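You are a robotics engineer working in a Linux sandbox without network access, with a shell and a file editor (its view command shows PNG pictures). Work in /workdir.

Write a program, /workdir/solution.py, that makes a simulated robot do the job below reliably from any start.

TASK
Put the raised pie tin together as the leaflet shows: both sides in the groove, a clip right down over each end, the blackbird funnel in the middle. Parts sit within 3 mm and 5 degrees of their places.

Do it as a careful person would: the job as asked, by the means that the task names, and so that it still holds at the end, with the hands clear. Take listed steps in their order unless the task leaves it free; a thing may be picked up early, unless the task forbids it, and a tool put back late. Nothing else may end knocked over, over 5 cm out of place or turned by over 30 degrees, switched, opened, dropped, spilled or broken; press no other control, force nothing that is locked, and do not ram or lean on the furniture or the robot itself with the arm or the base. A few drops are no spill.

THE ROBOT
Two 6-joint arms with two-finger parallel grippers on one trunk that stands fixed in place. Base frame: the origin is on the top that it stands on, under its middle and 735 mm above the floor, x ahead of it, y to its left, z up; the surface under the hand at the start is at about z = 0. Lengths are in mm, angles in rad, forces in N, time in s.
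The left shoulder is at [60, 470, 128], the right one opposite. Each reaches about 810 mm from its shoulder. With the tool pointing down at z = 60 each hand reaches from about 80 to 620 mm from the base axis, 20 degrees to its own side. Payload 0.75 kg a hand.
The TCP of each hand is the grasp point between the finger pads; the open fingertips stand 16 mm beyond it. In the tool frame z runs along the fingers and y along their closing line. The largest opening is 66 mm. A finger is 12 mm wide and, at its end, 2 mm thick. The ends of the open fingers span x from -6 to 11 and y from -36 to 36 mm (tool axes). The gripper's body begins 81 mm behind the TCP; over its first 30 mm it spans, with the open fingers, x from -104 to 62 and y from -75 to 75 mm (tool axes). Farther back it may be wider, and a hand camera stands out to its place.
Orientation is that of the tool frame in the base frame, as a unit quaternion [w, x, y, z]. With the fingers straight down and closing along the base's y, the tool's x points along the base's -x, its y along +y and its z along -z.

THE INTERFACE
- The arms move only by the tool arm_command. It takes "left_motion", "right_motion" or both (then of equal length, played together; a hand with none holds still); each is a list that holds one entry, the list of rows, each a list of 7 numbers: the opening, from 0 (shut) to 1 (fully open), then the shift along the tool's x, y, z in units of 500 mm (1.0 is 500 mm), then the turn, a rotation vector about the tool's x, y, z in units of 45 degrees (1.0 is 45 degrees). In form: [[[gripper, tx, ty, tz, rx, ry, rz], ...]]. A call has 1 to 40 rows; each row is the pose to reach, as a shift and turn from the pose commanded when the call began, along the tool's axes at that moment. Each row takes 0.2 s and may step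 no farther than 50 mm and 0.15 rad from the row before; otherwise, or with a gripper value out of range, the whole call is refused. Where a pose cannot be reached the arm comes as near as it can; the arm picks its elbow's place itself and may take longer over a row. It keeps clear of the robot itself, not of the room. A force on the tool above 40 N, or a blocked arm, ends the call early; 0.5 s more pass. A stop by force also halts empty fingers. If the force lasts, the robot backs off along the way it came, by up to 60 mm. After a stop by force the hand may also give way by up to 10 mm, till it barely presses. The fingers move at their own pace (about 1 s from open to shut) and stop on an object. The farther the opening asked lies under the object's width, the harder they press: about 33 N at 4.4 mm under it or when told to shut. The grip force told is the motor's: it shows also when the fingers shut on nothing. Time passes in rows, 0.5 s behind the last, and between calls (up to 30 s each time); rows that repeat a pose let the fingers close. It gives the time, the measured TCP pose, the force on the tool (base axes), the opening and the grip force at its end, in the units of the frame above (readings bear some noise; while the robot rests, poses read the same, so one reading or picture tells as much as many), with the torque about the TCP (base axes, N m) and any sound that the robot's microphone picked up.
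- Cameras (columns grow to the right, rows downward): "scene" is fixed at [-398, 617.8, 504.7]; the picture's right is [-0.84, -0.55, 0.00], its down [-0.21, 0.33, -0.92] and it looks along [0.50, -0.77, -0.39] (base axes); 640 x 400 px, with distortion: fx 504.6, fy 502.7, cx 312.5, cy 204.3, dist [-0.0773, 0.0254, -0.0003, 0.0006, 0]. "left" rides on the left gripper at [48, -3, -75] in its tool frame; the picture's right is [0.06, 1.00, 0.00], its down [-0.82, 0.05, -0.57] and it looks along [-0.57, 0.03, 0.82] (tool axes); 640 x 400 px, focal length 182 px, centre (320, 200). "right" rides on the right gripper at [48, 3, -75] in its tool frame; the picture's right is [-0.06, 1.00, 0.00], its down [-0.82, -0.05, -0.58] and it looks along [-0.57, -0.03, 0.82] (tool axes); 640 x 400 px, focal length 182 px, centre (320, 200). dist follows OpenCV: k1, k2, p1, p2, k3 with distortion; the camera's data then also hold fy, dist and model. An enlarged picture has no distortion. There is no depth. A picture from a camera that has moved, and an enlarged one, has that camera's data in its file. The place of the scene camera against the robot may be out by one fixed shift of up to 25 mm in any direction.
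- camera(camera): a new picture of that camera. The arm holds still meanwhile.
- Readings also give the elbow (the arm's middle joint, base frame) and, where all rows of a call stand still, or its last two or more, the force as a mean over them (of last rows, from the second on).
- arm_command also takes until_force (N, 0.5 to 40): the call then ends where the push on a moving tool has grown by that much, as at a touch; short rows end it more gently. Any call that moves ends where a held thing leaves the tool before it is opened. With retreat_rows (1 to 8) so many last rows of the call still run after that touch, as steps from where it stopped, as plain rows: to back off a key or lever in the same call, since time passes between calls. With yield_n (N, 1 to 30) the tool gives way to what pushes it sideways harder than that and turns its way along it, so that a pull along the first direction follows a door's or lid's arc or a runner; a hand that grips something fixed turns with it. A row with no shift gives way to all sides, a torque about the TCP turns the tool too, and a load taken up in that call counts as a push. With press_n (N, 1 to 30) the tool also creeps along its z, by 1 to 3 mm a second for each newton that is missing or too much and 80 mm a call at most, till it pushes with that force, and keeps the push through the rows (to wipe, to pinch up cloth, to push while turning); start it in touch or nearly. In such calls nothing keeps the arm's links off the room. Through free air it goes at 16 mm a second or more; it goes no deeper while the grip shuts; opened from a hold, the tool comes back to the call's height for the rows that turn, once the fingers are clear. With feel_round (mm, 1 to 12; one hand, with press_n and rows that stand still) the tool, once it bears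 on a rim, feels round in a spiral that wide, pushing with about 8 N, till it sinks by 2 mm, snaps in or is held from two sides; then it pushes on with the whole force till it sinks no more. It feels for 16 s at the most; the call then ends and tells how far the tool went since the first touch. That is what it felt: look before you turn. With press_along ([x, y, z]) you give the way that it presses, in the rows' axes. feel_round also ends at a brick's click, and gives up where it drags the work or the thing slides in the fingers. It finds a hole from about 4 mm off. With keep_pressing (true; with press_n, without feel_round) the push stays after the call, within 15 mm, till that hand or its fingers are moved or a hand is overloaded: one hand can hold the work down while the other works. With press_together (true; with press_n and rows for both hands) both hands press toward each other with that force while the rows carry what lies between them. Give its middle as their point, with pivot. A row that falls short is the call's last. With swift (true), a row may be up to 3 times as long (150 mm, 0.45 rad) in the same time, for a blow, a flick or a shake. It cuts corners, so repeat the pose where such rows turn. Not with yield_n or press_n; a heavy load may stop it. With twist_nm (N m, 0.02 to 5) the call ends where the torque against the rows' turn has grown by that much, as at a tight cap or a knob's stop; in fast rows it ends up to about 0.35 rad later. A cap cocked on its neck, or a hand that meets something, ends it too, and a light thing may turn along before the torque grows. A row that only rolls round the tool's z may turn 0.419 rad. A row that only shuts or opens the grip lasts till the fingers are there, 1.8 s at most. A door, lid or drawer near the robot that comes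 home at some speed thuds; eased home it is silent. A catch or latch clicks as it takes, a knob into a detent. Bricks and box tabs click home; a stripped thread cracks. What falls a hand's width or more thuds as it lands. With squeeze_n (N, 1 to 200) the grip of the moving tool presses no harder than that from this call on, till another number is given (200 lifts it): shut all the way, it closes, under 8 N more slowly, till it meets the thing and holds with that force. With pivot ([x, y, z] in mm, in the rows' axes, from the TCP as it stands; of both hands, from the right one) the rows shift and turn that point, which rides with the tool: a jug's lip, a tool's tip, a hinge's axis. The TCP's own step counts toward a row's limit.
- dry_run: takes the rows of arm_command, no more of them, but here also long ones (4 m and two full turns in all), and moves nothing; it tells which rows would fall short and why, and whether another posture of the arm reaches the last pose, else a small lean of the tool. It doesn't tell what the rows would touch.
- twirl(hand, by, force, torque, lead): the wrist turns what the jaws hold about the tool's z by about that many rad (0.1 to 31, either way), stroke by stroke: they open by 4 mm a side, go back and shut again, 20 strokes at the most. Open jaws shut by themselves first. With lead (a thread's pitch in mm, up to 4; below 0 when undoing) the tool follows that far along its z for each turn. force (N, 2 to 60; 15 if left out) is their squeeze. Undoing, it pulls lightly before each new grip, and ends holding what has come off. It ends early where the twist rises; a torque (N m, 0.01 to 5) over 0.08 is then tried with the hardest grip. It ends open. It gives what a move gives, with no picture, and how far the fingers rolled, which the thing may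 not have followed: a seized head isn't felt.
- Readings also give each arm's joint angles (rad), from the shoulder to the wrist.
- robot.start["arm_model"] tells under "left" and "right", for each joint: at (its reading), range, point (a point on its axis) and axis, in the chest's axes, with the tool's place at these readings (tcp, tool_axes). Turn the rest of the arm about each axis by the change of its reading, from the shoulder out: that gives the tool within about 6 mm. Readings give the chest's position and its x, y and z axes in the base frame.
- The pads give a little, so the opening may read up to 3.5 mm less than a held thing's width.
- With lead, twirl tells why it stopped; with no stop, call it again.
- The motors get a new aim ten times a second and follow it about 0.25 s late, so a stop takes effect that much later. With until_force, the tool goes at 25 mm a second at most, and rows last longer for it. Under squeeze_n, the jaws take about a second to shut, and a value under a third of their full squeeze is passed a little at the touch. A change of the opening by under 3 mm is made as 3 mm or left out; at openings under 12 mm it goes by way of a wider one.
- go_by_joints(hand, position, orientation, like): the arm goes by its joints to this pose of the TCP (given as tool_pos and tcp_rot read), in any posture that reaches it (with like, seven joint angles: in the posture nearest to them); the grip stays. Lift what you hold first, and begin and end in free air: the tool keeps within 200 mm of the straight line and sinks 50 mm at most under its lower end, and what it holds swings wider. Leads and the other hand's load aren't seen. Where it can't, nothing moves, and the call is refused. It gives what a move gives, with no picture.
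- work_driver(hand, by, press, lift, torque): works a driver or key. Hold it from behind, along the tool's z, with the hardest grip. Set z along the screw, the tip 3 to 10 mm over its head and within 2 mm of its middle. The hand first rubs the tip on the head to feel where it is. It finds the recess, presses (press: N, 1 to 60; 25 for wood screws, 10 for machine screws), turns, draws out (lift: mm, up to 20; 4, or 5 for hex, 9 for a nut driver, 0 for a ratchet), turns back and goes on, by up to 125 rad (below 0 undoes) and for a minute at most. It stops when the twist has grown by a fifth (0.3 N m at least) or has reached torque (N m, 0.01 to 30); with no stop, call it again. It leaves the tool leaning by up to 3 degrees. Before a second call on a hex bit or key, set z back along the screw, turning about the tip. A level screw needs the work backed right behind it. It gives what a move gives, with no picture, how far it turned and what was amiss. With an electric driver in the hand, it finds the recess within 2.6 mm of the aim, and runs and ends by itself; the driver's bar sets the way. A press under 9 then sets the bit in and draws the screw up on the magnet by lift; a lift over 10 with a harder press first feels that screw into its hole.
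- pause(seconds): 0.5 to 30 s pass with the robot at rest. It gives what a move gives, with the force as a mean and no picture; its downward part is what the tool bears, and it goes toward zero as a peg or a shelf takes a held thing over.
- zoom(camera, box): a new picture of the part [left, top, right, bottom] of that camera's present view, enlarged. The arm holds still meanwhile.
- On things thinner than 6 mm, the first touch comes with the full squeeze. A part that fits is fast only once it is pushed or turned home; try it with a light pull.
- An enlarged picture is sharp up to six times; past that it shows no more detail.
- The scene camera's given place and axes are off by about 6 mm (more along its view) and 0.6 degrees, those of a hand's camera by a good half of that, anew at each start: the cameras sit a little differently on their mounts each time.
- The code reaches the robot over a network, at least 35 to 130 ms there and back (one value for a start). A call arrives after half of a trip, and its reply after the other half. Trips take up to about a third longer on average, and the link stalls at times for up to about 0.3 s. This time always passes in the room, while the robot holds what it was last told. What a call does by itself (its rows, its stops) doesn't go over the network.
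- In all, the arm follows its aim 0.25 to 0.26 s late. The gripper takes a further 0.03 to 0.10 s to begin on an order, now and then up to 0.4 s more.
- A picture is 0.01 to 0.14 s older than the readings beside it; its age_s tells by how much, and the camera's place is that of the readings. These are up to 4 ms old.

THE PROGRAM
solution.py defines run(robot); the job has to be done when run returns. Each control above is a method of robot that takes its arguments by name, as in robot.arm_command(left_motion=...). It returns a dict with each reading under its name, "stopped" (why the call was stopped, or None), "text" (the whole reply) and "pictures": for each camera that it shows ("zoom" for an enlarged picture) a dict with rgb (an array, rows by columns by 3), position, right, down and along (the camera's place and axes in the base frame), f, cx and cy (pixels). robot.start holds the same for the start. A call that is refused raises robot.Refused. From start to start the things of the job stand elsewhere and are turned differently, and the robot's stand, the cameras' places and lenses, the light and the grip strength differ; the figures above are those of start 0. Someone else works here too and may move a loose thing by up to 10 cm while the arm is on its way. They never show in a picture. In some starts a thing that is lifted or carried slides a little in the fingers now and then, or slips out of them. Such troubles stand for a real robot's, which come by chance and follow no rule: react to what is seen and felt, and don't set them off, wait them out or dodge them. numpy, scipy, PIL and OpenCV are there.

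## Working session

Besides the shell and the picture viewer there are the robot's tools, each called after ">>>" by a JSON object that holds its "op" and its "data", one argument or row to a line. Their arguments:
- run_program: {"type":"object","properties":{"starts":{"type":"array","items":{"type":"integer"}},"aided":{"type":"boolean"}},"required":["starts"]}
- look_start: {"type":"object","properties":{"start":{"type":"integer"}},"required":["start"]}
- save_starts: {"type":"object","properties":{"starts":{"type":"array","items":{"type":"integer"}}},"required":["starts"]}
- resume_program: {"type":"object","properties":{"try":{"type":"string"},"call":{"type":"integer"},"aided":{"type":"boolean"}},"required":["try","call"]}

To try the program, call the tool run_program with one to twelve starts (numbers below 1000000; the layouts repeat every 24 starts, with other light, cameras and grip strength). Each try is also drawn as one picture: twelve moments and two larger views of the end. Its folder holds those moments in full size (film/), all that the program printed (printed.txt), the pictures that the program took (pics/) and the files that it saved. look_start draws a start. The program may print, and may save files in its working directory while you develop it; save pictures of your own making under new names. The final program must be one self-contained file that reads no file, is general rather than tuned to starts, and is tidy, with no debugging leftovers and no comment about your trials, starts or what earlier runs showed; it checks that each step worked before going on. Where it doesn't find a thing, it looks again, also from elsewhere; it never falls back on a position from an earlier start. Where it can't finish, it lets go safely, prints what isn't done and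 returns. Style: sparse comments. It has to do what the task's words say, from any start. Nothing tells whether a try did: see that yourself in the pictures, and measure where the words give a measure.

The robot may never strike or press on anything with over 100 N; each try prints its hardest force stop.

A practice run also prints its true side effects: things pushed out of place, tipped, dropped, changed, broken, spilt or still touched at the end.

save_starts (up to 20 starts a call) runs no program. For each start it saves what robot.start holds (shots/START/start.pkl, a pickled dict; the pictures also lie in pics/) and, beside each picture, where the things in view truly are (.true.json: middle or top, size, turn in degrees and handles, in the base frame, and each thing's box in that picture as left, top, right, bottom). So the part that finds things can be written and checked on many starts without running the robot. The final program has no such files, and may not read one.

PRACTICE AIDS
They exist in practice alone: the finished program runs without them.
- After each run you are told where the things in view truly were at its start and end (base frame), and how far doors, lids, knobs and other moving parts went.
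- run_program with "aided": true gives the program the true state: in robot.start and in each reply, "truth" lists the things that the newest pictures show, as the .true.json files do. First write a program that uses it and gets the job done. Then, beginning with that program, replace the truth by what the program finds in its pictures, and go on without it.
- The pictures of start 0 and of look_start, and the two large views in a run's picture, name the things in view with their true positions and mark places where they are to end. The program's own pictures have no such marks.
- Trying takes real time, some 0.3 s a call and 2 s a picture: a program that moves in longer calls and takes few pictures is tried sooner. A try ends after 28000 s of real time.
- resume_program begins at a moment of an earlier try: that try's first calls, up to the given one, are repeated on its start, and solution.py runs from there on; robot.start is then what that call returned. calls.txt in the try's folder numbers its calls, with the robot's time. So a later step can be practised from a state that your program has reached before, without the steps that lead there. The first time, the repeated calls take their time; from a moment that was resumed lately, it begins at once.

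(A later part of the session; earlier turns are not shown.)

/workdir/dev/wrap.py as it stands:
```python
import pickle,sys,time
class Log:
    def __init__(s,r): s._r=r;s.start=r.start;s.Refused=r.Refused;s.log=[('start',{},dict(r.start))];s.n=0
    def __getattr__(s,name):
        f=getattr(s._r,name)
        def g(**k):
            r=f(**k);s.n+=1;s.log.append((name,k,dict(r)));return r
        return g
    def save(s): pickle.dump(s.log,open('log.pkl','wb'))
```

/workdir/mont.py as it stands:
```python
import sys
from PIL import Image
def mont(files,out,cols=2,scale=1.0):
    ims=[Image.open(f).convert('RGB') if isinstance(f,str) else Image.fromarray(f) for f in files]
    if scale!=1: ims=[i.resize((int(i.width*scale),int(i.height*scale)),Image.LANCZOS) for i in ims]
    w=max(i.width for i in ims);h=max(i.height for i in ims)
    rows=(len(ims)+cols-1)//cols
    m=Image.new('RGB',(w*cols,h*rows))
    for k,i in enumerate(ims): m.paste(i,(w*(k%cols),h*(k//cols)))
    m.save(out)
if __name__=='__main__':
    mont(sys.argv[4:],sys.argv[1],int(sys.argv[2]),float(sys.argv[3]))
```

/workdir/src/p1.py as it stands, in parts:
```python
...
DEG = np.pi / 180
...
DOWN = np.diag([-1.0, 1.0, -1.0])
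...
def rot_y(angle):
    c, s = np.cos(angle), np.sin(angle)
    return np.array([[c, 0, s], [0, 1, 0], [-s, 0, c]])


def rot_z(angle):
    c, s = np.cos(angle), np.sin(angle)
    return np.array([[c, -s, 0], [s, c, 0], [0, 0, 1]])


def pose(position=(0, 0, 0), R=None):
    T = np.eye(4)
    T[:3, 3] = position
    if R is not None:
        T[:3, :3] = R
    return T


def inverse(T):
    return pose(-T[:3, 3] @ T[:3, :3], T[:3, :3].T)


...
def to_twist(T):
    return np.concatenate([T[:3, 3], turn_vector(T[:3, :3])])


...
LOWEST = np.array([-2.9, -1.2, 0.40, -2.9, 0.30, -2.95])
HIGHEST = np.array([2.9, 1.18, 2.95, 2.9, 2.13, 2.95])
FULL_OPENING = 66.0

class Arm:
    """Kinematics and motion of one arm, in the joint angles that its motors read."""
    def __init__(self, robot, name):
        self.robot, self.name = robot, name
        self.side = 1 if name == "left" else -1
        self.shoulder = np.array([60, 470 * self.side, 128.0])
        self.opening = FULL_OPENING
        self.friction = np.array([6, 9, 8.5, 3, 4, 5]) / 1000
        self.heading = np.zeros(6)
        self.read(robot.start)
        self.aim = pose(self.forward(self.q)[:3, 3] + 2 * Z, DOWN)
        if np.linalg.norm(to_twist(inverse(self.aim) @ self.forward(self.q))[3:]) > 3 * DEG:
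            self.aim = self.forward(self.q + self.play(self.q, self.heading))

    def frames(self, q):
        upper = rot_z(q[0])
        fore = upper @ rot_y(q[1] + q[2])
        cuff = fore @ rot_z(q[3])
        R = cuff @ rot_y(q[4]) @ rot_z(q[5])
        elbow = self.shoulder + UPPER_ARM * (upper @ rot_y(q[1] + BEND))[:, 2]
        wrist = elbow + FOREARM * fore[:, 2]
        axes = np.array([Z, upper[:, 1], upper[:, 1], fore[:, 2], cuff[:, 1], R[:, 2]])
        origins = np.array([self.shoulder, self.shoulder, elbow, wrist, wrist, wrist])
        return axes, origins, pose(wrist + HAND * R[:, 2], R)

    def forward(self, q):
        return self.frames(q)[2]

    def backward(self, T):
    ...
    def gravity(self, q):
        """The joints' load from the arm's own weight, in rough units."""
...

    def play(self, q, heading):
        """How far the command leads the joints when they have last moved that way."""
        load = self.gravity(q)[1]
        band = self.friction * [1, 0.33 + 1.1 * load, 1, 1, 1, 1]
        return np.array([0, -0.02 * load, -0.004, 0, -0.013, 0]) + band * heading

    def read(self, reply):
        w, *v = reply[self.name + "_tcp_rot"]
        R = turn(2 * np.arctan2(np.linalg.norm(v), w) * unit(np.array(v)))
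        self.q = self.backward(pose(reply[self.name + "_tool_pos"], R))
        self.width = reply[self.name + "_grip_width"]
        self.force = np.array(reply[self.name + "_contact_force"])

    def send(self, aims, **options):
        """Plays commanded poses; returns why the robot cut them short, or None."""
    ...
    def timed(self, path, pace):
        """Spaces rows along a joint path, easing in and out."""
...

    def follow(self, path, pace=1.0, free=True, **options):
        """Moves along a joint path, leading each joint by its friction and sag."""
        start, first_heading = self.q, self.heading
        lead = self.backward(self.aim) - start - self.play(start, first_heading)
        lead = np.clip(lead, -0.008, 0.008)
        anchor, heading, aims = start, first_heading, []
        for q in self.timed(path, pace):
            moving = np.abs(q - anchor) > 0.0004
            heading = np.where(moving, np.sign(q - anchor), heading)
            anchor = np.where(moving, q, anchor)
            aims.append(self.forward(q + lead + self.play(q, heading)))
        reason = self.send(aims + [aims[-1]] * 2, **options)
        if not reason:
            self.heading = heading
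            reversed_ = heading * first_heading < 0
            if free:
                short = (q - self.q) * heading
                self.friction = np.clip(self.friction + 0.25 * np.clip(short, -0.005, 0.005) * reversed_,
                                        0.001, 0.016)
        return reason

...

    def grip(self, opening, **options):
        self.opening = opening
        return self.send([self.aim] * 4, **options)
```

View /tmp/m.png

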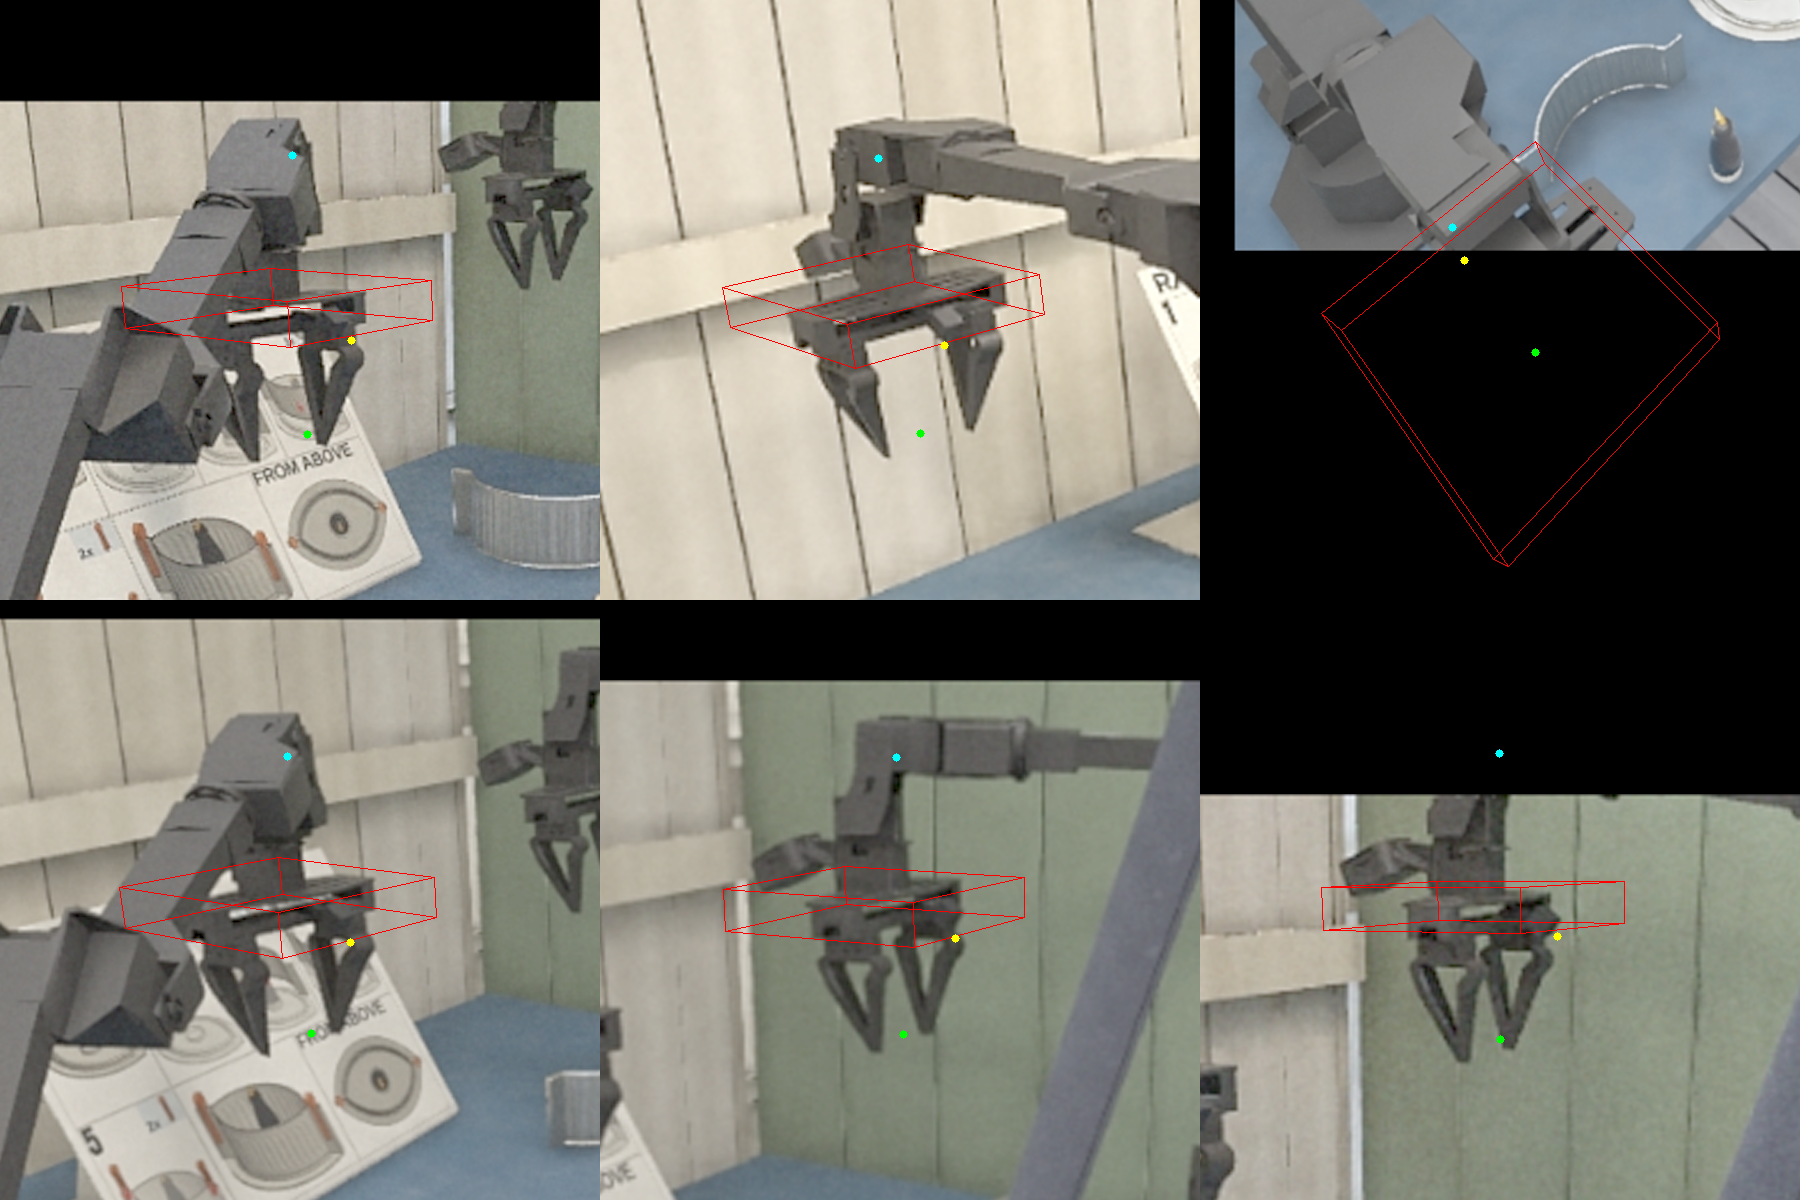

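```bash
cd /workdir
python3 - <<'E'
s=open('/workdir/src/p1.py').read()
a=s.index('        self.friction = np.array');b=s.index('    def frames')
s=s[:a]+'''        self.friction = np.array([[0, 0, -2, 0, -9, 0], [5, 8, 5, 2, 2.5, 4]]).T / 1000
        self.doubt = np.tile(np.diag([0.004, 0.002]) ** 2, (6, 1, 1))
        self.read(robot.start)
        self.aim = self.forward(self.q + self.lead(self.q, 0))

'''+s[b:]
a=s.index('    def play(self');b=s.index('    def read(self')
s=s[:a]+'''    def band(self, q):
        return np.array([1, 0.33 + 1.1 * self.gravity(q)[1], 1, 1, 1, 1])

    def lead(self, q, heading):
        """How far the command is ahead of joints that have last moved that way."""
        sag = np.array([0, -0.02 * self.gravity(q)[1], 0, 0, 0, 0])
        return sag + self.friction[:, 0] + self.friction[:, 1] * self.band(q) * heading

    def learn(self, heading, travel):
        """Kalman update of each joint's offset and friction from where it came to rest."""
        self.doubt[:, 0, 0] += 0.0004 ** 2 + (0.004 * min(travel, 1)) ** 2
        surprise = self.backward(self.aim) - self.q - self.lead(self.q, heading)
        for j in np.flatnonzero(heading):
            H = np.array([1, self.band(self.q)[j] * heading[j]])
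            gain = self.doubt[j] @ H / (H @ self.doubt[j] @ H + 0.002 ** 2)
            self.friction[j] += gain * np.clip(surprise[j], -0.012, 0.012)
            self.doubt[j] -= np.outer(gain, H @ self.doubt[j])
        self.friction[:, 1] = np.maximum(self.friction[:, 1], 0.001)

'''+s[b:]
s=s.replace('''                self.heading = np.zeros(6)
                self.aim = self.forward(self.q + self.play(self.q, self.heading))
''','''                self.aim = self.forward(self.q + self.lead(self.q, 0))
                self.doubt[:, 0, 0] += 0.005 ** 2
''')
a=s.index('    def follow(self');b=s.index('    def grip(self')
s=s[:a]+'''    def follow(self, path, pace=1.0, free=True, **options):
        """Moves along a joint path, leading each joint by its friction and sag."""
        start = anchor = self.q
        strain = self.backward(self.aim) - start - self.lead(start, 0)
        resting = np.clip(strain / (self.friction[:, 1] * self.band(start)), -2, 2)
        heading, aims = np.zeros(6), []
        for q in self.timed(path, pace):
            moving = np.abs(q - anchor) > SLACK
            heading = np.where(moving, np.sign(q - anchor), heading)
            anchor = np.where(moving, q, anchor)
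            goal = np.where(heading == 0, start, q)
            aims.append(self.forward(goal + self.lead(q, np.where(heading == 0, resting, heading))))
        reason = self.send(aims + [aims[-1]] * 2, **options)
        if free and not reason:
            self.learn(heading, np.linalg.norm(self.q - start))
        return reason

'''+s[b:]
s=s.replace("FULL_OPENING = 66.0","SLACK = np.array([0.7, 1.0, 1.2, 2.0, 2.0, 2.5]) / 1000\nFULL_OPENING = 66.0")
open('/workdir/src/p1.py','w').write(s)
E
cat > solution.py <<'E'
import sys; sys.path[:0]=['/workdir/src','/workdir/dev']
from p1 import *
from wrap import Log
np.set_printoptions(precision=1,suppress=True,linewidth=160)
def run(robot):
    r=Log(robot);rng=np.random.default_rng(0);E=[[],[],[]]
    a=Arm(r,'right')
    for i in range(10):
        T=pose([rng.uniform(150,280),-rng.uniform(50,250),rng.uniform(200,260)],rot_z(rng.uniform(-.5,1.5))@DOWN)
        for m,G in enumerate([T,pose([0,0,-30])@T,pose([0,0,-36])@T]):
            q=a.backward(G);out=[]
            for k in range(6):
                a.follow([q]);e=to_twist(inverse(G@pose([0,0,50]))@a.forward(a.q)@pose([0,0,50]));n=np.linalg.norm(e[:2])
                out.append(f'{n:.1f}/{e[2]:.1f}')
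                if n<.5 and abs(e[2])<1:break
            E[m].append(' '.join(out))
    for e in E: print(' | '.join(e))
    print(a.friction.T*1000)
    r.save()
E
```

```text
(no output)
```

>>> {"op": "run_program", "data": {
  "starts": [2],
  "aided": true
}}

```text
start 2: the program ran to its end; ended at 158 s after 94 calls; force stops 0; side effects: none; picture: runs/010_start2/film.png
truly, at the start (base frame, mm): pie tin base middle [252.0, -57.0, 9.0], turned -27.0 degrees; fluted tin side middle [182.0, 149.0, 38.0], turned -6.0 degrees; fluted tin side middle [255.0, -292.0, 38.0], turned 35.0 degrees; copper clip middle [46.0, -173.0, 50.0], turned -119.0 degrees; blackbird pie funnel middle [47.0, 225.0, 46.0], turned 107.0 degrees; clip holder middle [60.0, -147.0, 33.0], turned -119.0 degrees; leaflet middle [517.0, -13.0, 133.0], turned -84.0 degrees
truly, at the end (base frame, mm): pie tin base middle [252.0, -57.0, 9.0], turned -27.0 degrees; fluted tin side middle [182.0, 149.0, 38.0], turned -6.0 degrees; fluted tin side middle [255.0, -292.0, 38.0], turned 35.0 degrees; copper clip middle [46.0, -173.0, 50.0], turned -119.0 degrees; blackbird pie funnel middle [47.0, 225.0, 46.0], turned 107.0 degrees; clip holder middle [60.0, -147.0, 33.0], turned -119.0 degrees; leaflet middle [517.0, -13.0, 133.0], turned -84.0 degrees
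1.7/1.6 1.1/-0.1 1.5/0.3 0.8/-0.0 0.7/-0.0 1.0/-0.1 | 0.1/-0.8 | 1.0/-1.7 0.7/2.2 0.7/-0.8 0.7/-0.5 1.0/-0.0 1.1/-0.0 | 0.5/1.3 0.8/-1.3 0.6/-1.9 0.2/1.1 1.4/0.5 1.2/0.5 | 0.7/-0.3 1.0/-0.3 0.5/0.2 | 0.6/1.3 0.4/-3.0 0.2/-1.0 | 0.4/-2.2 1.0/0.1 0.9/1.6 0.3/0.7 | 0.2/0.2 | 0.8/-1.1 1.0/1.4 0.6/-0.7 0.8/-0.6 1.1/-0.7 0.7/0.6 | 0.2/-1.5 0.9/0.6 0.6/0.1 0.4/-1.2 0.3/0.0
0.5/0.4 0.5/2.0 0.5/-0.3 | 0.4/0.6 | 0.8/0.7 1.1/0.8 0.4/0.5 | 0.9/-0.9 0.2/0.5 | 0.9/-0.3 0.7/1.0 0.6/-0.4 0.8/-1.0 1.2/1.5 0.4/-0.6 | 0.6/0.1 0.6/0.6 0.5/0.3 | 1.0/-0.2 0.4/0.0 | 0.1/0.0 | 1.1/0.0 0.5/0.2 0.3/0.2 | 0.5/-0.5 0.6/-0.2 0.3/1.7 0.7/0.5 0.5/-0.1 0.4/0.2
0.4/0.7 | 0.3/0.1 | 0.2/1.8 0.6/1.9 1.0/0.6 0.5/-0.6 | 0.2/-0.6 | 0.5/-0.1 0.6/0.2 0.6/0.4 1.6/1.2 0.3/-0.7 | 0.8/0.0 0.1/0.5 | 0.2/1.0 1.0/1.5 0.5/0.0 0.4/-0.4 | 0.2/0.3 | 0.7/-1.4 0.8/0.3 0.3/0.8 | 0.3/-0.5
[[ 2.3 -0.8 -2.1 -2.5 -8.7  1.2]
 [ 5.2  9.4  6.7  2.1  1.2  6.5]]
```

```bash
cd /workdir; cat > solution.py <<'E'
import sys; sys.path[:0]=['/workdir/src','/workdir/dev']
from p1 import *
from wrap import Log
SURVEY=[((270,270,270),0,0),((195,290,265),0,25),((290,240,280),0,-20),((230,210,260),80,-22)]
def run(robot):
    r=Log(robot)
    for name in('left','right'):
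        a=Arm(r,name)
        for (x,y,z),yaw,pitch in SURVEY:
            q=a.backward(pose([x,y*a.side,z],rot_z(-a.side*yaw*DEG)@rot_y(pitch*DEG)@DOWN))
            assert (q>LOWEST).all() and (q<HIGHEST).all(),q
            s=a.follow([q]);r.camera(camera=name)
            if s: print(s)
    r.save()
E
python3 - <<'E'
import sys; sys.path[:0]=['/workdir/src','/workdir/dev']
from solution import *
import pickle
class R: start=pickle.load(open('shots/0/start.pkl','rb'))
a=Arm(R,'left')
for (x,y,z),yaw,pitch in SURVEY: print(a.backward(pose([x,y*a.side,z],rot_z(-a.side*yaw*DEG)@rot_y(pitch*DEG)@DOWN)).round(2))
E
```

```text
[-0.76 -0.22  1.67  0.    1.69 -0.76]
[-0.69 -0.25  1.78 -0.29  1.94 -0.75]
[-0.96 -0.25  1.71  0.28  1.48 -0.95]
[-0.87 -0.38  1.9  -0.2   1.29  0.55]
```

>>> {"op": "run_program", "data": {
  "starts": [0,8,22],
  "aided": true
}}

```text
start 0: the program ran to its end; ended at 29 s after 16 calls; force stops 0; side effects: none; picture: runs/011_start0/film.png
truly, at the start (base frame, mm): pie tin base middle [195.0, -79.0, 9.0], turned 46.0 degrees; fluted tin side middle [225.0, 254.0, 38.0], turned 112.0 degrees; fluted tin side middle [241.0, -387.0, 38.0], turned 82.0 degrees; copper clip middle [12.0, -254.0, 50.0], turned -85.0 degrees; copper clip middle [17.0, -313.0, 50.0], turned -85.0 degrees; blackbird pie funnel middle [114.0, 181.0, 46.0], turned -60.0 degrees; leaflet middle [487.0, -97.0, 133.0], turned -84.0 degrees; clip holder middle [14.0, -284.0, 33.0], turned -85.0 degrees
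truly, at the end (base frame, mm): pie tin base middle [195.0, -79.0, 9.0], turned 46.0 degrees; fluted tin side middle [225.0, 254.0, 38.0], turned 112.0 degrees; fluted tin side middle [241.0, -387.0, 38.0], turned 82.0 degrees; copper clip middle [12.0, -254.0, 50.0], turned -85.0 degrees; copper clip middle [17.0, -313.0, 50.0], turned -85.0 degrees; blackbird pie funnel middle [114.0, 181.0, 46.0], turned -60.0 degrees; leaflet middle [487.0, -97.0, 133.0], turned -84.0 degrees; clip holder middle [14.0, -284.0, 33.0], turned -85.0 degrees

start 8: the program ran to its end; ended at 29 s after 16 calls; force stops 0; side effects: none; picture: runs/011_start8/film.png
truly, at the start (base frame, mm): pie tin base middle [174.0, -47.0, 9.0], turned -174.0 degrees; fluted tin side middle [178.0, -282.0, 38.0], turned 88.0 degrees; fluted tin side middle [105.0, 301.0, 38.0], turned -165.0 degrees; copper clip middle [228.0, 116.0, 50.0], turned 102.0 degrees; copper clip middle [216.0, 175.0, 50.0], turned 102.0 degrees; blackbird pie funnel middle [317.0, -231.0, 46.0], turned -104.0 degrees; clip holder middle [222.0, 146.0, 33.0], turned 102.0 degrees
truly, at the end (base frame, mm): pie tin base middle [174.0, -47.0, 9.0], turned -174.0 degrees; fluted tin side middle [178.0, -282.0, 38.0], turned 88.0 degrees; fluted tin side middle [105.0, 301.0, 38.0], turned -165.0 degrees; copper clip middle [228.0, 116.0, 50.0], turned 102.0 degrees; copper clip middle [216.0, 175.0, 50.0], turned 102.0 degrees; blackbird pie funnel middle [317.0, -231.0, 46.0], turned -104.0 degrees; clip holder middle [222.0, 146.0, 33.0], turned 102.0 degrees

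start 22: the program ran to its end; ended at 29 s after 16 calls; force stops 0; side effects: none; picture: runs/011_start22/film.png
truly, at the start (base frame, mm): pie tin base middle [156.0, -37.0, 9.0], turned -77.0 degrees; fluted tin side middle [132.0, 197.0, 38.0], turned -84.0 degrees; fluted tin side middle [263.0, -287.0, 38.0], turned -100.0 degrees; copper clip middle [14.0, -102.0, 50.0], turned -94.0 degrees; copper clip middle [9.0, -162.0, 50.0], turned -94.0 degrees; blackbird pie funnel middle [-22.0, 130.0, 46.0], turned 39.0 degrees; clip holder middle [12.0, -132.0, 33.0], turned -94.0 degrees; leaflet middle [455.0, 61.0, 133.0], turned -83.0 degrees
truly, at the end (base frame, mm): pie tin base middle [156.0, -37.0, 9.0], turned -77.0 degrees; fluted tin side middle [132.0, 197.0, 38.0], turned -84.0 degrees; fluted tin side middle [263.0, -287.0, 38.0], turned -100.0 degrees; copper clip middle [14.0, -102.0, 50.0], turned -94.0 degrees; copper clip middle [9.0, -162.0, 50.0], turned -94.0 degrees; blackbird pie funnel middle [-22.0, 130.0, 46.0], turned 39.0 degrees; leaflet middle [455.0, 61.0, 133.0], turned -83.0 degrees; clip holder middle [12.0, -132.0, 33.0], turned -94.0 degrees
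```

```bash
cd /workdir; python3 mont.py /tmp/m.png 4 0.7 $(ls runs/011_start{0,8,22}/pics/*.png | grep -v 000_)
```

```text
(no output)
```

View /tmp/m.png

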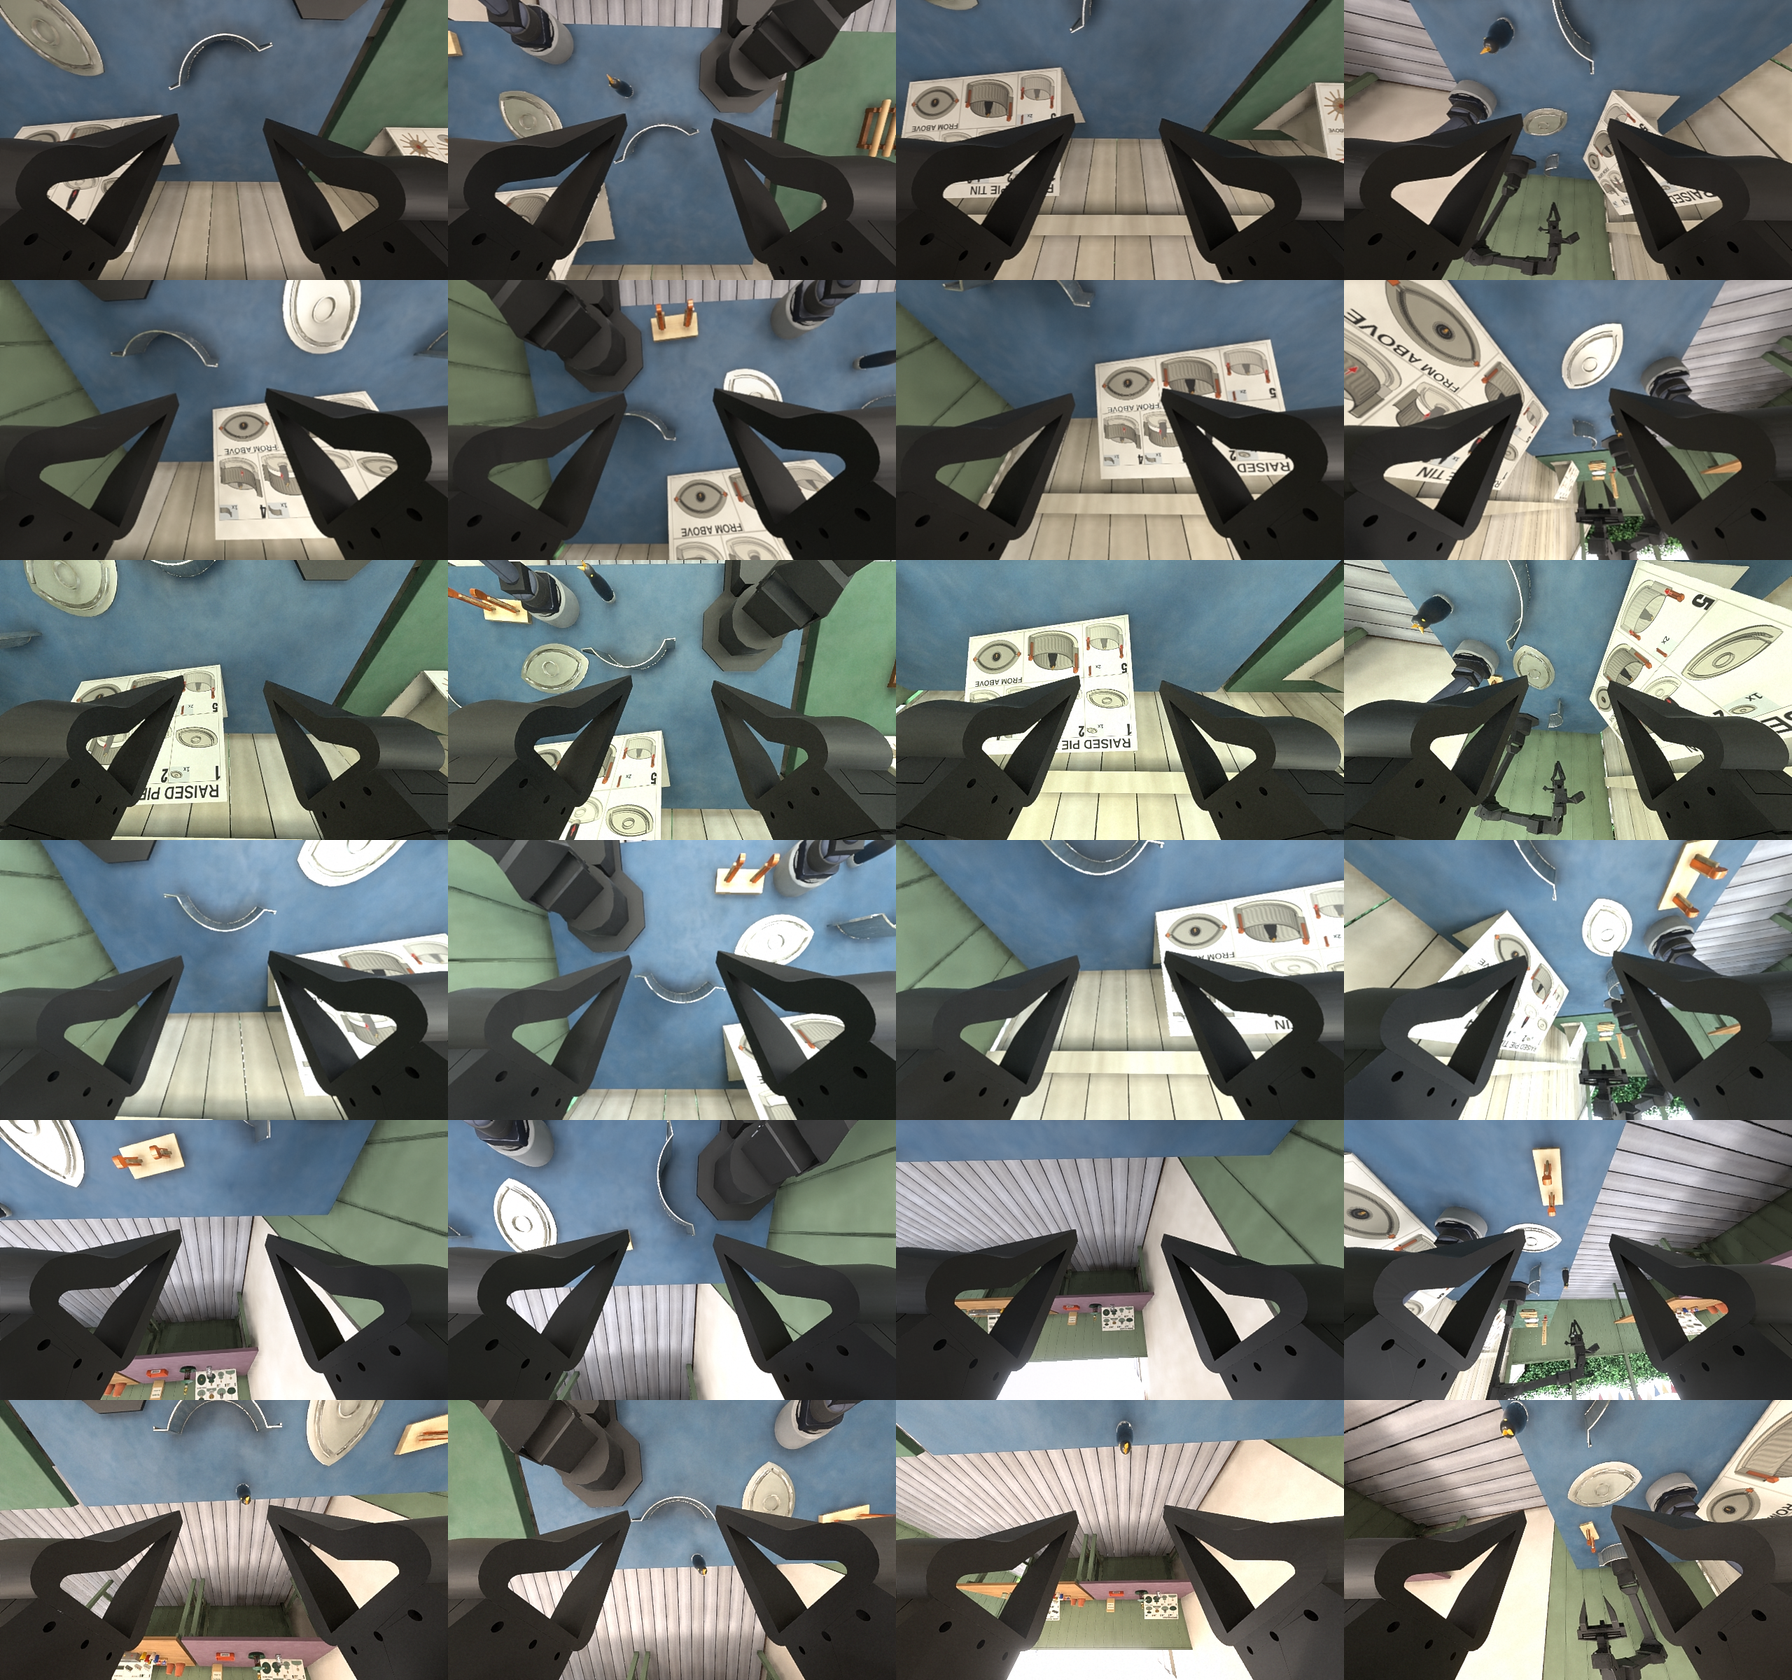

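```bash
cd /workdir; cat > solution.py <<'E'
import sys; sys.path[:0]=['/workdir/src','/workdir/dev']
from p1 import *
from wrap import Log
SURVEY=[((280,260,275),0,-4),((220,110,265),80,-4),((240,260,275),0,14),((185,290,265),10,31)]
def run(robot):
    r=Log(robot);A=[Arm(r,n) for n in('left','right')]
    for views in(SURVEY[:1],SURVEY[1:]):
      for a in A:
        for (x,y,z),yaw,pitch in views:
            q=a.backward(pose([x,y*a.side,z],rot_z(-a.side*yaw*DEG)@rot_y(pitch*DEG)@DOWN))
            assert (q>LOWEST).all() and (q<HIGHEST).all(),q
            s=a.follow([q]);r.camera(camera=a.name)
            if s: print(s)
    r.save()
E
python3 - <<'E'
import sys; sys.path[:0]=['/workdir/src','/workdir/dev']
from solution import *
import pickle
class R: start=pickle.load(open('shots/0/start.pkl','rb'))
a=Arm(R,'left')
for (x,y,z),yaw,pitch in SURVEY: print(a.backward(pose([x,y*a.side,z],rot_z(-a.side*yaw*DEG)@rot_y(pitch*DEG)@DOWN)).round(2))
E
```

```text
[-0.79 -0.21  1.64  0.05  1.66 -0.79]
[-1.14  0.08  1.35 -0.02  1.64  0.25]
[-0.74 -0.16  1.61 -0.17  1.87 -0.78]
[-0.72 -0.2   1.76 -0.3   2.03 -0.62]
```

>>> {"op": "run_program", "data": {
  "starts": [24,25,26,27,28,29,30,31,32,33,34,35],
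  "aided": true
}}

```text
start 24: the program ran to its end; ended at 31 s after 16 calls; force stops 0; side effects: none; picture: runs/012_start24/film.png
truly, at the start (base frame, mm): pie tin base middle [195.0, -79.0, 9.0], turned 46.0 degrees; fluted tin side middle [225.0, 254.0, 38.0], turned 112.0 degrees; fluted tin side middle [241.0, -387.0, 38.0], turned 82.0 degrees; copper clip middle [12.0, -254.0, 50.0], turned -85.0 degrees; copper clip middle [17.0, -313.0, 50.0], turned -85.0 degrees; blackbird pie funnel middle [114.0, 181.0, 46.0], turned -60.0 degrees; clip holder middle [14.0, -284.0, 33.0], turned -85.0 degrees; leaflet middle [487.0, -97.0, 133.0], turned -84.0 degrees
truly, at the end (base frame, mm): pie tin base middle [195.0, -79.0, 9.0], turned 46.0 degrees; fluted tin side middle [225.0, 254.0, 38.0], turned 112.0 degrees; fluted tin side middle [241.0, -387.0, 38.0], turned 82.0 degrees; copper clip middle [12.0, -254.0, 50.0], turned -85.0 degrees; copper clip middle [17.0, -313.0, 50.0], turned -85.0 degrees; blackbird pie funnel middle [114.0, 181.0, 46.0], turned -60.0 degrees; clip holder middle [14.0, -284.0, 33.0], turned -85.0 degrees; leaflet middle [487.0, -97.0, 133.0], turned -84.0 degrees

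start 25: the program ran to its end; ended at 30 s after 16 calls; force stops 0; side effects: none; picture: runs/012_start25/film.png
truly, at the start (base frame, mm): pie tin base middle [192.0, -72.0, 9.0], turned -31.0 degrees; fluted tin side middle [122.0, 303.0, 38.0], turned 51.0 degrees; fluted tin side middle [244.0, -339.0, 38.0], turned -55.0 degrees; copper clip middle [92.0, -271.0, 50.0], turned -77.0 degrees; copper clip middle [106.0, -329.0, 50.0], turned -77.0 degrees; blackbird pie funnel middle [22.0, 123.0, 46.0], turned 103.0 degrees; clip holder middle [99.0, -300.0, 33.0], turned -77.0 degrees
truly, at the end (base frame, mm): pie tin base middle [192.0, -72.0, 9.0], turned -31.0 degrees; fluted tin side middle [122.0, 303.0, 38.0], turned 51.0 degrees; fluted tin side middle [244.0, -339.0, 38.0], turned -55.0 degrees; copper clip middle [92.0, -271.0, 50.0], turned -77.0 degrees; copper clip middle [106.0, -329.0, 50.0], turned -77.0 degrees; blackbird pie funnel middle [22.0, 123.0, 46.0], turned 103.0 degrees; clip holder middle [99.0, -300.0, 33.0], turned -77.0 degrees

start 26: the program ran to its end; ended at 30 s after 16 calls; force stops 0; side effects: none; picture: runs/012_start26/film.png
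truly, at the start (base frame, mm): pie tin base middle [252.0, -57.0, 9.0], turned -27.0 degrees; fluted tin side middle [182.0, 149.0, 38.0], turned -6.0 degrees; fluted tin side middle [255.0, -292.0, 38.0], turned 35.0 degrees; copper clip middle [75.0, -120.0, 50.0], turned -119.0 degrees; copper clip middle [46.0, -173.0, 50.0], turned -119.0 degrees; blackbird pie funnel middle [47.0, 225.0, 46.0], turned 107.0 degrees
truly, at the end (base frame, mm): pie tin base middle [252.0, -57.0, 9.0], turned -27.0 degrees; fluted tin side middle [182.0, 149.0, 38.0], turned -6.0 degrees; fluted tin side middle [255.0, -292.0, 38.0], turned 35.0 degrees; copper clip middle [75.0, -120.0, 50.0], turned -119.0 degrees; copper clip middle [46.0, -173.0, 50.0], turned -119.0 degrees; blackbird pie funnel middle [47.0, 225.0, 46.0], turned 107.0 degrees; clip holder middle [60.0, -147.0, 33.0], turned -119.0 degrees

start 27: the program ran to its end; ended at 31 s after 16 calls; force stops 0; side effects: none; picture: runs/012_start27/film.png
truly, at the start (base frame, mm): pie tin base middle [143.0, 24.0, 9.0], turned -88.0 degrees; fluted tin side middle [242.0, 297.0, 38.0], turned -70.0 degrees; fluted tin side middle [233.0, -200.0, 38.0], turned -76.0 degrees; copper clip middle [51.0, -236.0, 50.0], turned -114.0 degrees; blackbird pie funnel middle [34.0, 84.0, 46.0], turned -105.0 degrees; clip holder middle [63.0, -209.0, 33.0], turned -114.0 degrees
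truly, at the end (base frame, mm): pie tin base middle [143.0, 24.0, 9.0], turned -88.0 degrees; fluted tin side middle [242.0, 297.0, 38.0], turned -70.0 degrees; fluted tin side middle [233.0, -200.0, 38.0], turned -76.0 degrees; copper clip middle [75.0, -181.0, 50.0], turned -114.0 degrees; copper clip middle [51.0, -236.0, 50.0], turned -114.0 degrees; blackbird pie funnel middle [34.0, 84.0, 46.0], turned -105.0 degrees; clip holder middle [63.0, -209.0, 33.0], turned -114.0 degrees; leaflet middle [511.0, 36.0, 133.0], turned -98.0 degrees

start 28: the program ran to its end; ended at 33 s after 16 calls; force stops 0; side effects: none; picture: runs/012_start28/film.png
truly, at the start (base frame, mm): pie tin base middle [201.0, 31.0, 9.0], turned -145.0 degrees; fluted tin side middle [85.0, 340.0, 38.0], turned 7.0 degrees; fluted tin side middle [310.0, -195.0, 38.0], turned 32.0 degrees; copper clip middle [88.0, -177.0, 50.0], turned -94.0 degrees; copper clip middle [83.0, -237.0, 50.0], turned -94.0 degrees; blackbird pie funnel middle [95.0, 200.0, 46.0], turned -108.0 degrees; leaflet middle [499.0, 123.0, 133.0], turned -82.0 degrees; clip holder middle [86.0, -207.0, 33.0], turned -94.0 degrees
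truly, at the end (base frame, mm): pie tin base middle [201.0, 31.0, 9.0], turned -145.0 degrees; fluted tin side middle [85.0, 340.0, 38.0], turned 7.0 degrees; fluted tin side middle [310.0, -195.0, 38.0], turned 32.0 degrees; copper clip middle [88.0, -177.0, 50.0], turned -94.0 degrees; copper clip middle [83.0, -237.0, 50.0], turned -94.0 degrees; blackbird pie funnel middle [95.0, 200.0, 46.0], turned -108.0 degrees; clip holder middle [86.0, -207.0, 33.0], turned -94.0 degrees; leaflet middle [499.0, 123.0, 133.0], turned -82.0 degrees

start 29: the program ran to its end; ended at 30 s after 16 calls; force stops 0; side effects: none; picture: runs/012_start29/film.png
truly, at the start (base frame, mm): pie tin base middle [192.0, 84.0, 9.0], turned -30.0 degrees; fluted tin side middle [199.0, 319.0, 38.0], turned 51.0 degrees; fluted tin side middle [195.0, -313.0, 38.0], turned -74.0 degrees; blackbird pie funnel middle [13.0, 192.0, 46.0], turned 51.0 degrees; clip holder middle [68.0, -237.0, 33.0], turned -106.0 degrees; leaflet middle [506.0, 55.0, 133.0], turned -93.0 degrees
truly, at the end (base frame, mm): pie tin base middle [192.0, 84.0, 9.0], turned -30.0 degrees; fluted tin side middle [199.0, 319.0, 38.0], turned 51.0 degrees; fluted tin side middle [195.0, -313.0, 38.0], turned -74.0 degrees; copper clip middle [76.0, -208.0, 50.0], turned -106.0 degrees; copper clip middle [59.0, -266.0, 50.0], turned -106.0 degrees; blackbird pie funnel middle [13.0, 192.0, 46.0], turned 51.0 degrees; clip holder middle [68.0, -237.0, 33.0], turned -106.0 degrees; leaflet middle [506.0, 55.0, 133.0], turned -93.0 degrees

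start 30: the program ran to its end; ended at 31 s after 16 calls; force stops 0; side effects: none; picture: runs/012_start30/film.png
truly, at the start (base frame, mm): pie tin base middle [172.0, -115.0, 9.0], turned 10.0 degrees; fluted tin side middle [233.0, 135.0, 38.0], turned 36.0 degrees; fluted tin side middle [296.0, -346.0, 38.0], turned -90.0 degrees; copper clip middle [72.0, -264.0, 50.0], turned -63.0 degrees; copper clip middle [99.0, -318.0, 50.0], turned -63.0 degrees; blackbird pie funnel middle [106.0, 7.0, 46.0], turned -55.0 degrees; clip holder middle [86.0, -291.0, 33.0], turned -63.0 degrees; leaflet middle [493.0, -25.0, 133.0], turned -86.0 degrees
truly, at the end (base frame, mm): pie tin base middle [172.0, -115.0, 9.0], turned 10.0 degrees; fluted tin side middle [233.0, 135.0, 38.0], turned 36.0 degrees; fluted tin side middle [296.0, -346.0, 38.0], turned -90.0 degrees; copper clip middle [72.0, -264.0, 50.0], turned -63.0 degrees; copper clip middle [99.0, -318.0, 50.0], turned -63.0 degrees; blackbird pie funnel middle [106.0, 7.0, 46.0], turned -55.0 degrees; clip holder middle [86.0, -291.0, 33.0], turned -63.0 degrees; leaflet middle [493.0, -25.0, 133.0], turned -86.0 degrees

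start 31: the program ran to its end; ended at 31 s after 16 calls; force stops 0; side effects: none; picture: runs/012_start31/film.png
truly, at the start (base frame, mm): pie tin base middle [156.0, 22.0, 9.0], turned 77.0 degrees; fluted tin side middle [301.0, 399.0, 38.0], turned -146.0 degrees; fluted tin side middle [242.0, -248.0, 38.0], turned 112.0 degrees; copper clip middle [89.0, -143.0, 50.0], turned -89.0 degrees; copper clip middle [90.0, -203.0, 50.0], turned -89.0 degrees; blackbird pie funnel middle [18.0, 110.0, 46.0], turned 149.0 degrees; leaflet middle [475.0, -22.0, 133.0], turned -89.0 degrees; clip holder middle [90.0, -173.0, 33.0], turned -89.0 degrees
truly, at the end (base frame, mm): pie tin base middle [156.0, 22.0, 9.0], turned 77.0 degrees; fluted tin side middle [301.0, 399.0, 38.0], turned -146.0 degrees; fluted tin side middle [242.0, -248.0, 38.0], turned 112.0 degrees; copper clip middle [89.0, -143.0, 50.0], turned -89.0 degrees; copper clip middle [90.0, -203.0, 50.0], turned -89.0 degrees; blackbird pie funnel middle [18.0, 110.0, 46.0], turned 149.0 degrees; clip holder middle [90.0, -173.0, 33.0], turned -89.0 degrees; leaflet middle [475.0, -22.0, 133.0], turned -89.0 degrees

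start 32: the program ran to its end; ended at 30 s after 16 calls; force stops 0; side effects: none; picture: runs/012_start32/film.png
truly, at the start (base frame, mm): pie tin base middle [174.0, -47.0, 9.0], turned -174.0 degrees; fluted tin side middle [178.0, -282.0, 38.0], turned 88.0 degrees; fluted tin side middle [105.0, 301.0, 38.0], turned -165.0 degrees; copper clip middle [228.0, 116.0, 50.0], turned 102.0 degrees; copper clip middle [216.0, 175.0, 50.0], turned 102.0 degrees; blackbird pie funnel middle [317.0, -231.0, 46.0], turned -104.0 degrees; clip holder middle [222.0, 146.0, 33.0], turned 102.0 degrees
truly, at the end (base frame, mm): pie tin base middle [174.0, -47.0, 9.0], turned -174.0 degrees; fluted tin side middle [178.0, -282.0, 38.0], turned 88.0 degrees; fluted tin side middle [105.0, 301.0, 38.0], turned -165.0 degrees; copper clip middle [228.0, 116.0, 50.0], turned 102.0 degrees; copper clip middle [216.0, 175.0, 50.0], turned 102.0 degrees; blackbird pie funnel middle [317.0, -231.0, 46.0], turned -104.0 degrees; clip holder middle [222.0, 146.0, 33.0], turned 102.0 degrees

start 33: the program ran to its end; ended at 31 s after 16 calls; force stops 0; side effects: none; picture: runs/012_start33/film.png
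truly, at the start (base frame, mm): pie tin base middle [228.0, -79.0, 9.0], turned 162.0 degrees; fluted tin side middle [138.0, 211.0, 38.0], turned -93.0 degrees; fluted tin side middle [316.0, -317.0, 38.0], turned 113.0 degrees; copper clip middle [66.0, -236.0, 50.0], turned -124.0 degrees; copper clip middle [32.0, -286.0, 50.0], turned -124.0 degrees; blackbird pie funnel middle [90.0, 73.0, 46.0], turned 0.0 degrees; clip holder middle [49.0, -261.0, 33.0], turned -124.0 degrees
truly, at the end (base frame, mm): pie tin base middle [228.0, -79.0, 9.0], turned 162.0 degrees; fluted tin side middle [138.0, 211.0, 38.0], turned -93.0 degrees; fluted tin side middle [316.0, -317.0, 38.0], turned 113.0 degrees; copper clip middle [66.0, -236.0, 50.0], turned -124.0 degrees; copper clip middle [32.0, -286.0, 50.0], turned -124.0 degrees; blackbird pie funnel middle [90.0, 73.0, 46.0], turned 0.0 degrees; clip holder middle [49.0, -261.0, 33.0], turned -124.0 degrees; leaflet middle [484.0, 36.0, 133.0], turned -93.0 degrees

start 34: the program ran to its end; ended at 29 s after 16 calls; force stops 0; side effects: none; picture: runs/012_start34/film.png
truly, at the start (base frame, mm): pie tin base middle [219.0, 49.0, 9.0], turned 73.0 degrees; fluted tin side middle [354.0, 311.0, 38.0], turned -13.0 degrees; fluted tin side middle [288.0, -299.0, 38.0], turned 74.0 degrees; copper clip middle [154.0, -188.0, 50.0], turned -83.0 degrees; copper clip middle [161.0, -247.0, 50.0], turned -83.0 degrees; blackbird pie funnel middle [205.0, 233.0, 46.0], turned 141.0 degrees; clip holder middle [157.0, -217.0, 33.0], turned -83.0 degrees; leaflet middle [477.0, -13.0, 133.0], turned -93.0 degrees
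truly, at the end (base frame, mm): pie tin base middle [219.0, 49.0, 9.0], turned 73.0 degrees; fluted tin side middle [354.0, 311.0, 38.0], turned -13.0 degrees; fluted tin side middle [288.0, -299.0, 38.0], turned 74.0 degrees; copper clip middle [154.0, -188.0, 50.0], turned -83.0 degrees; copper clip middle [161.0, -247.0, 50.0], turned -83.0 degrees; blackbird pie funnel middle [205.0, 233.0, 46.0], turned 141.0 degrees; clip holder middle [157.0, -217.0, 33.0], turned -83.0 degrees; leaflet middle [477.0, -13.0, 133.0], turned -93.0 degrees

start 35: the program ran to its end; ended at 31 s after 16 calls; force stops 0; side effects: none; picture: runs/012_start35/film.png
truly, at the start (base frame, mm): pie tin base middle [209.0, -28.0, 9.0], turned -56.0 degrees; fluted tin side middle [179.0, 253.0, 38.0], turned 175.0 degrees; fluted tin side middle [290.0, -343.0, 38.0], turned 3.0 degrees; copper clip middle [134.0, -256.0, 50.0], turned -66.0 degrees; blackbird pie funnel middle [36.0, 151.0, 46.0], turned -105.0 degrees; clip holder middle [122.0, -228.0, 33.0], turned -66.0 degrees
truly, at the end (base frame, mm): pie tin base middle [209.0, -28.0, 9.0], turned -56.0 degrees; fluted tin side middle [179.0, 253.0, 38.0], turned 175.0 degrees; fluted tin side middle [290.0, -343.0, 38.0], turned 3.0 degrees; copper clip middle [109.0, -201.0, 50.0], turned -66.0 degrees; copper clip middle [134.0, -256.0, 50.0], turned -66.0 degrees; blackbird pie funnel middle [36.0, 151.0, 46.0], turned -105.0 degrees; clip holder middle [122.0, -228.0, 33.0], turned -66.0 degrees; leaflet middle [471.0, -62.0, 133.0], turned -91.0 degrees
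```

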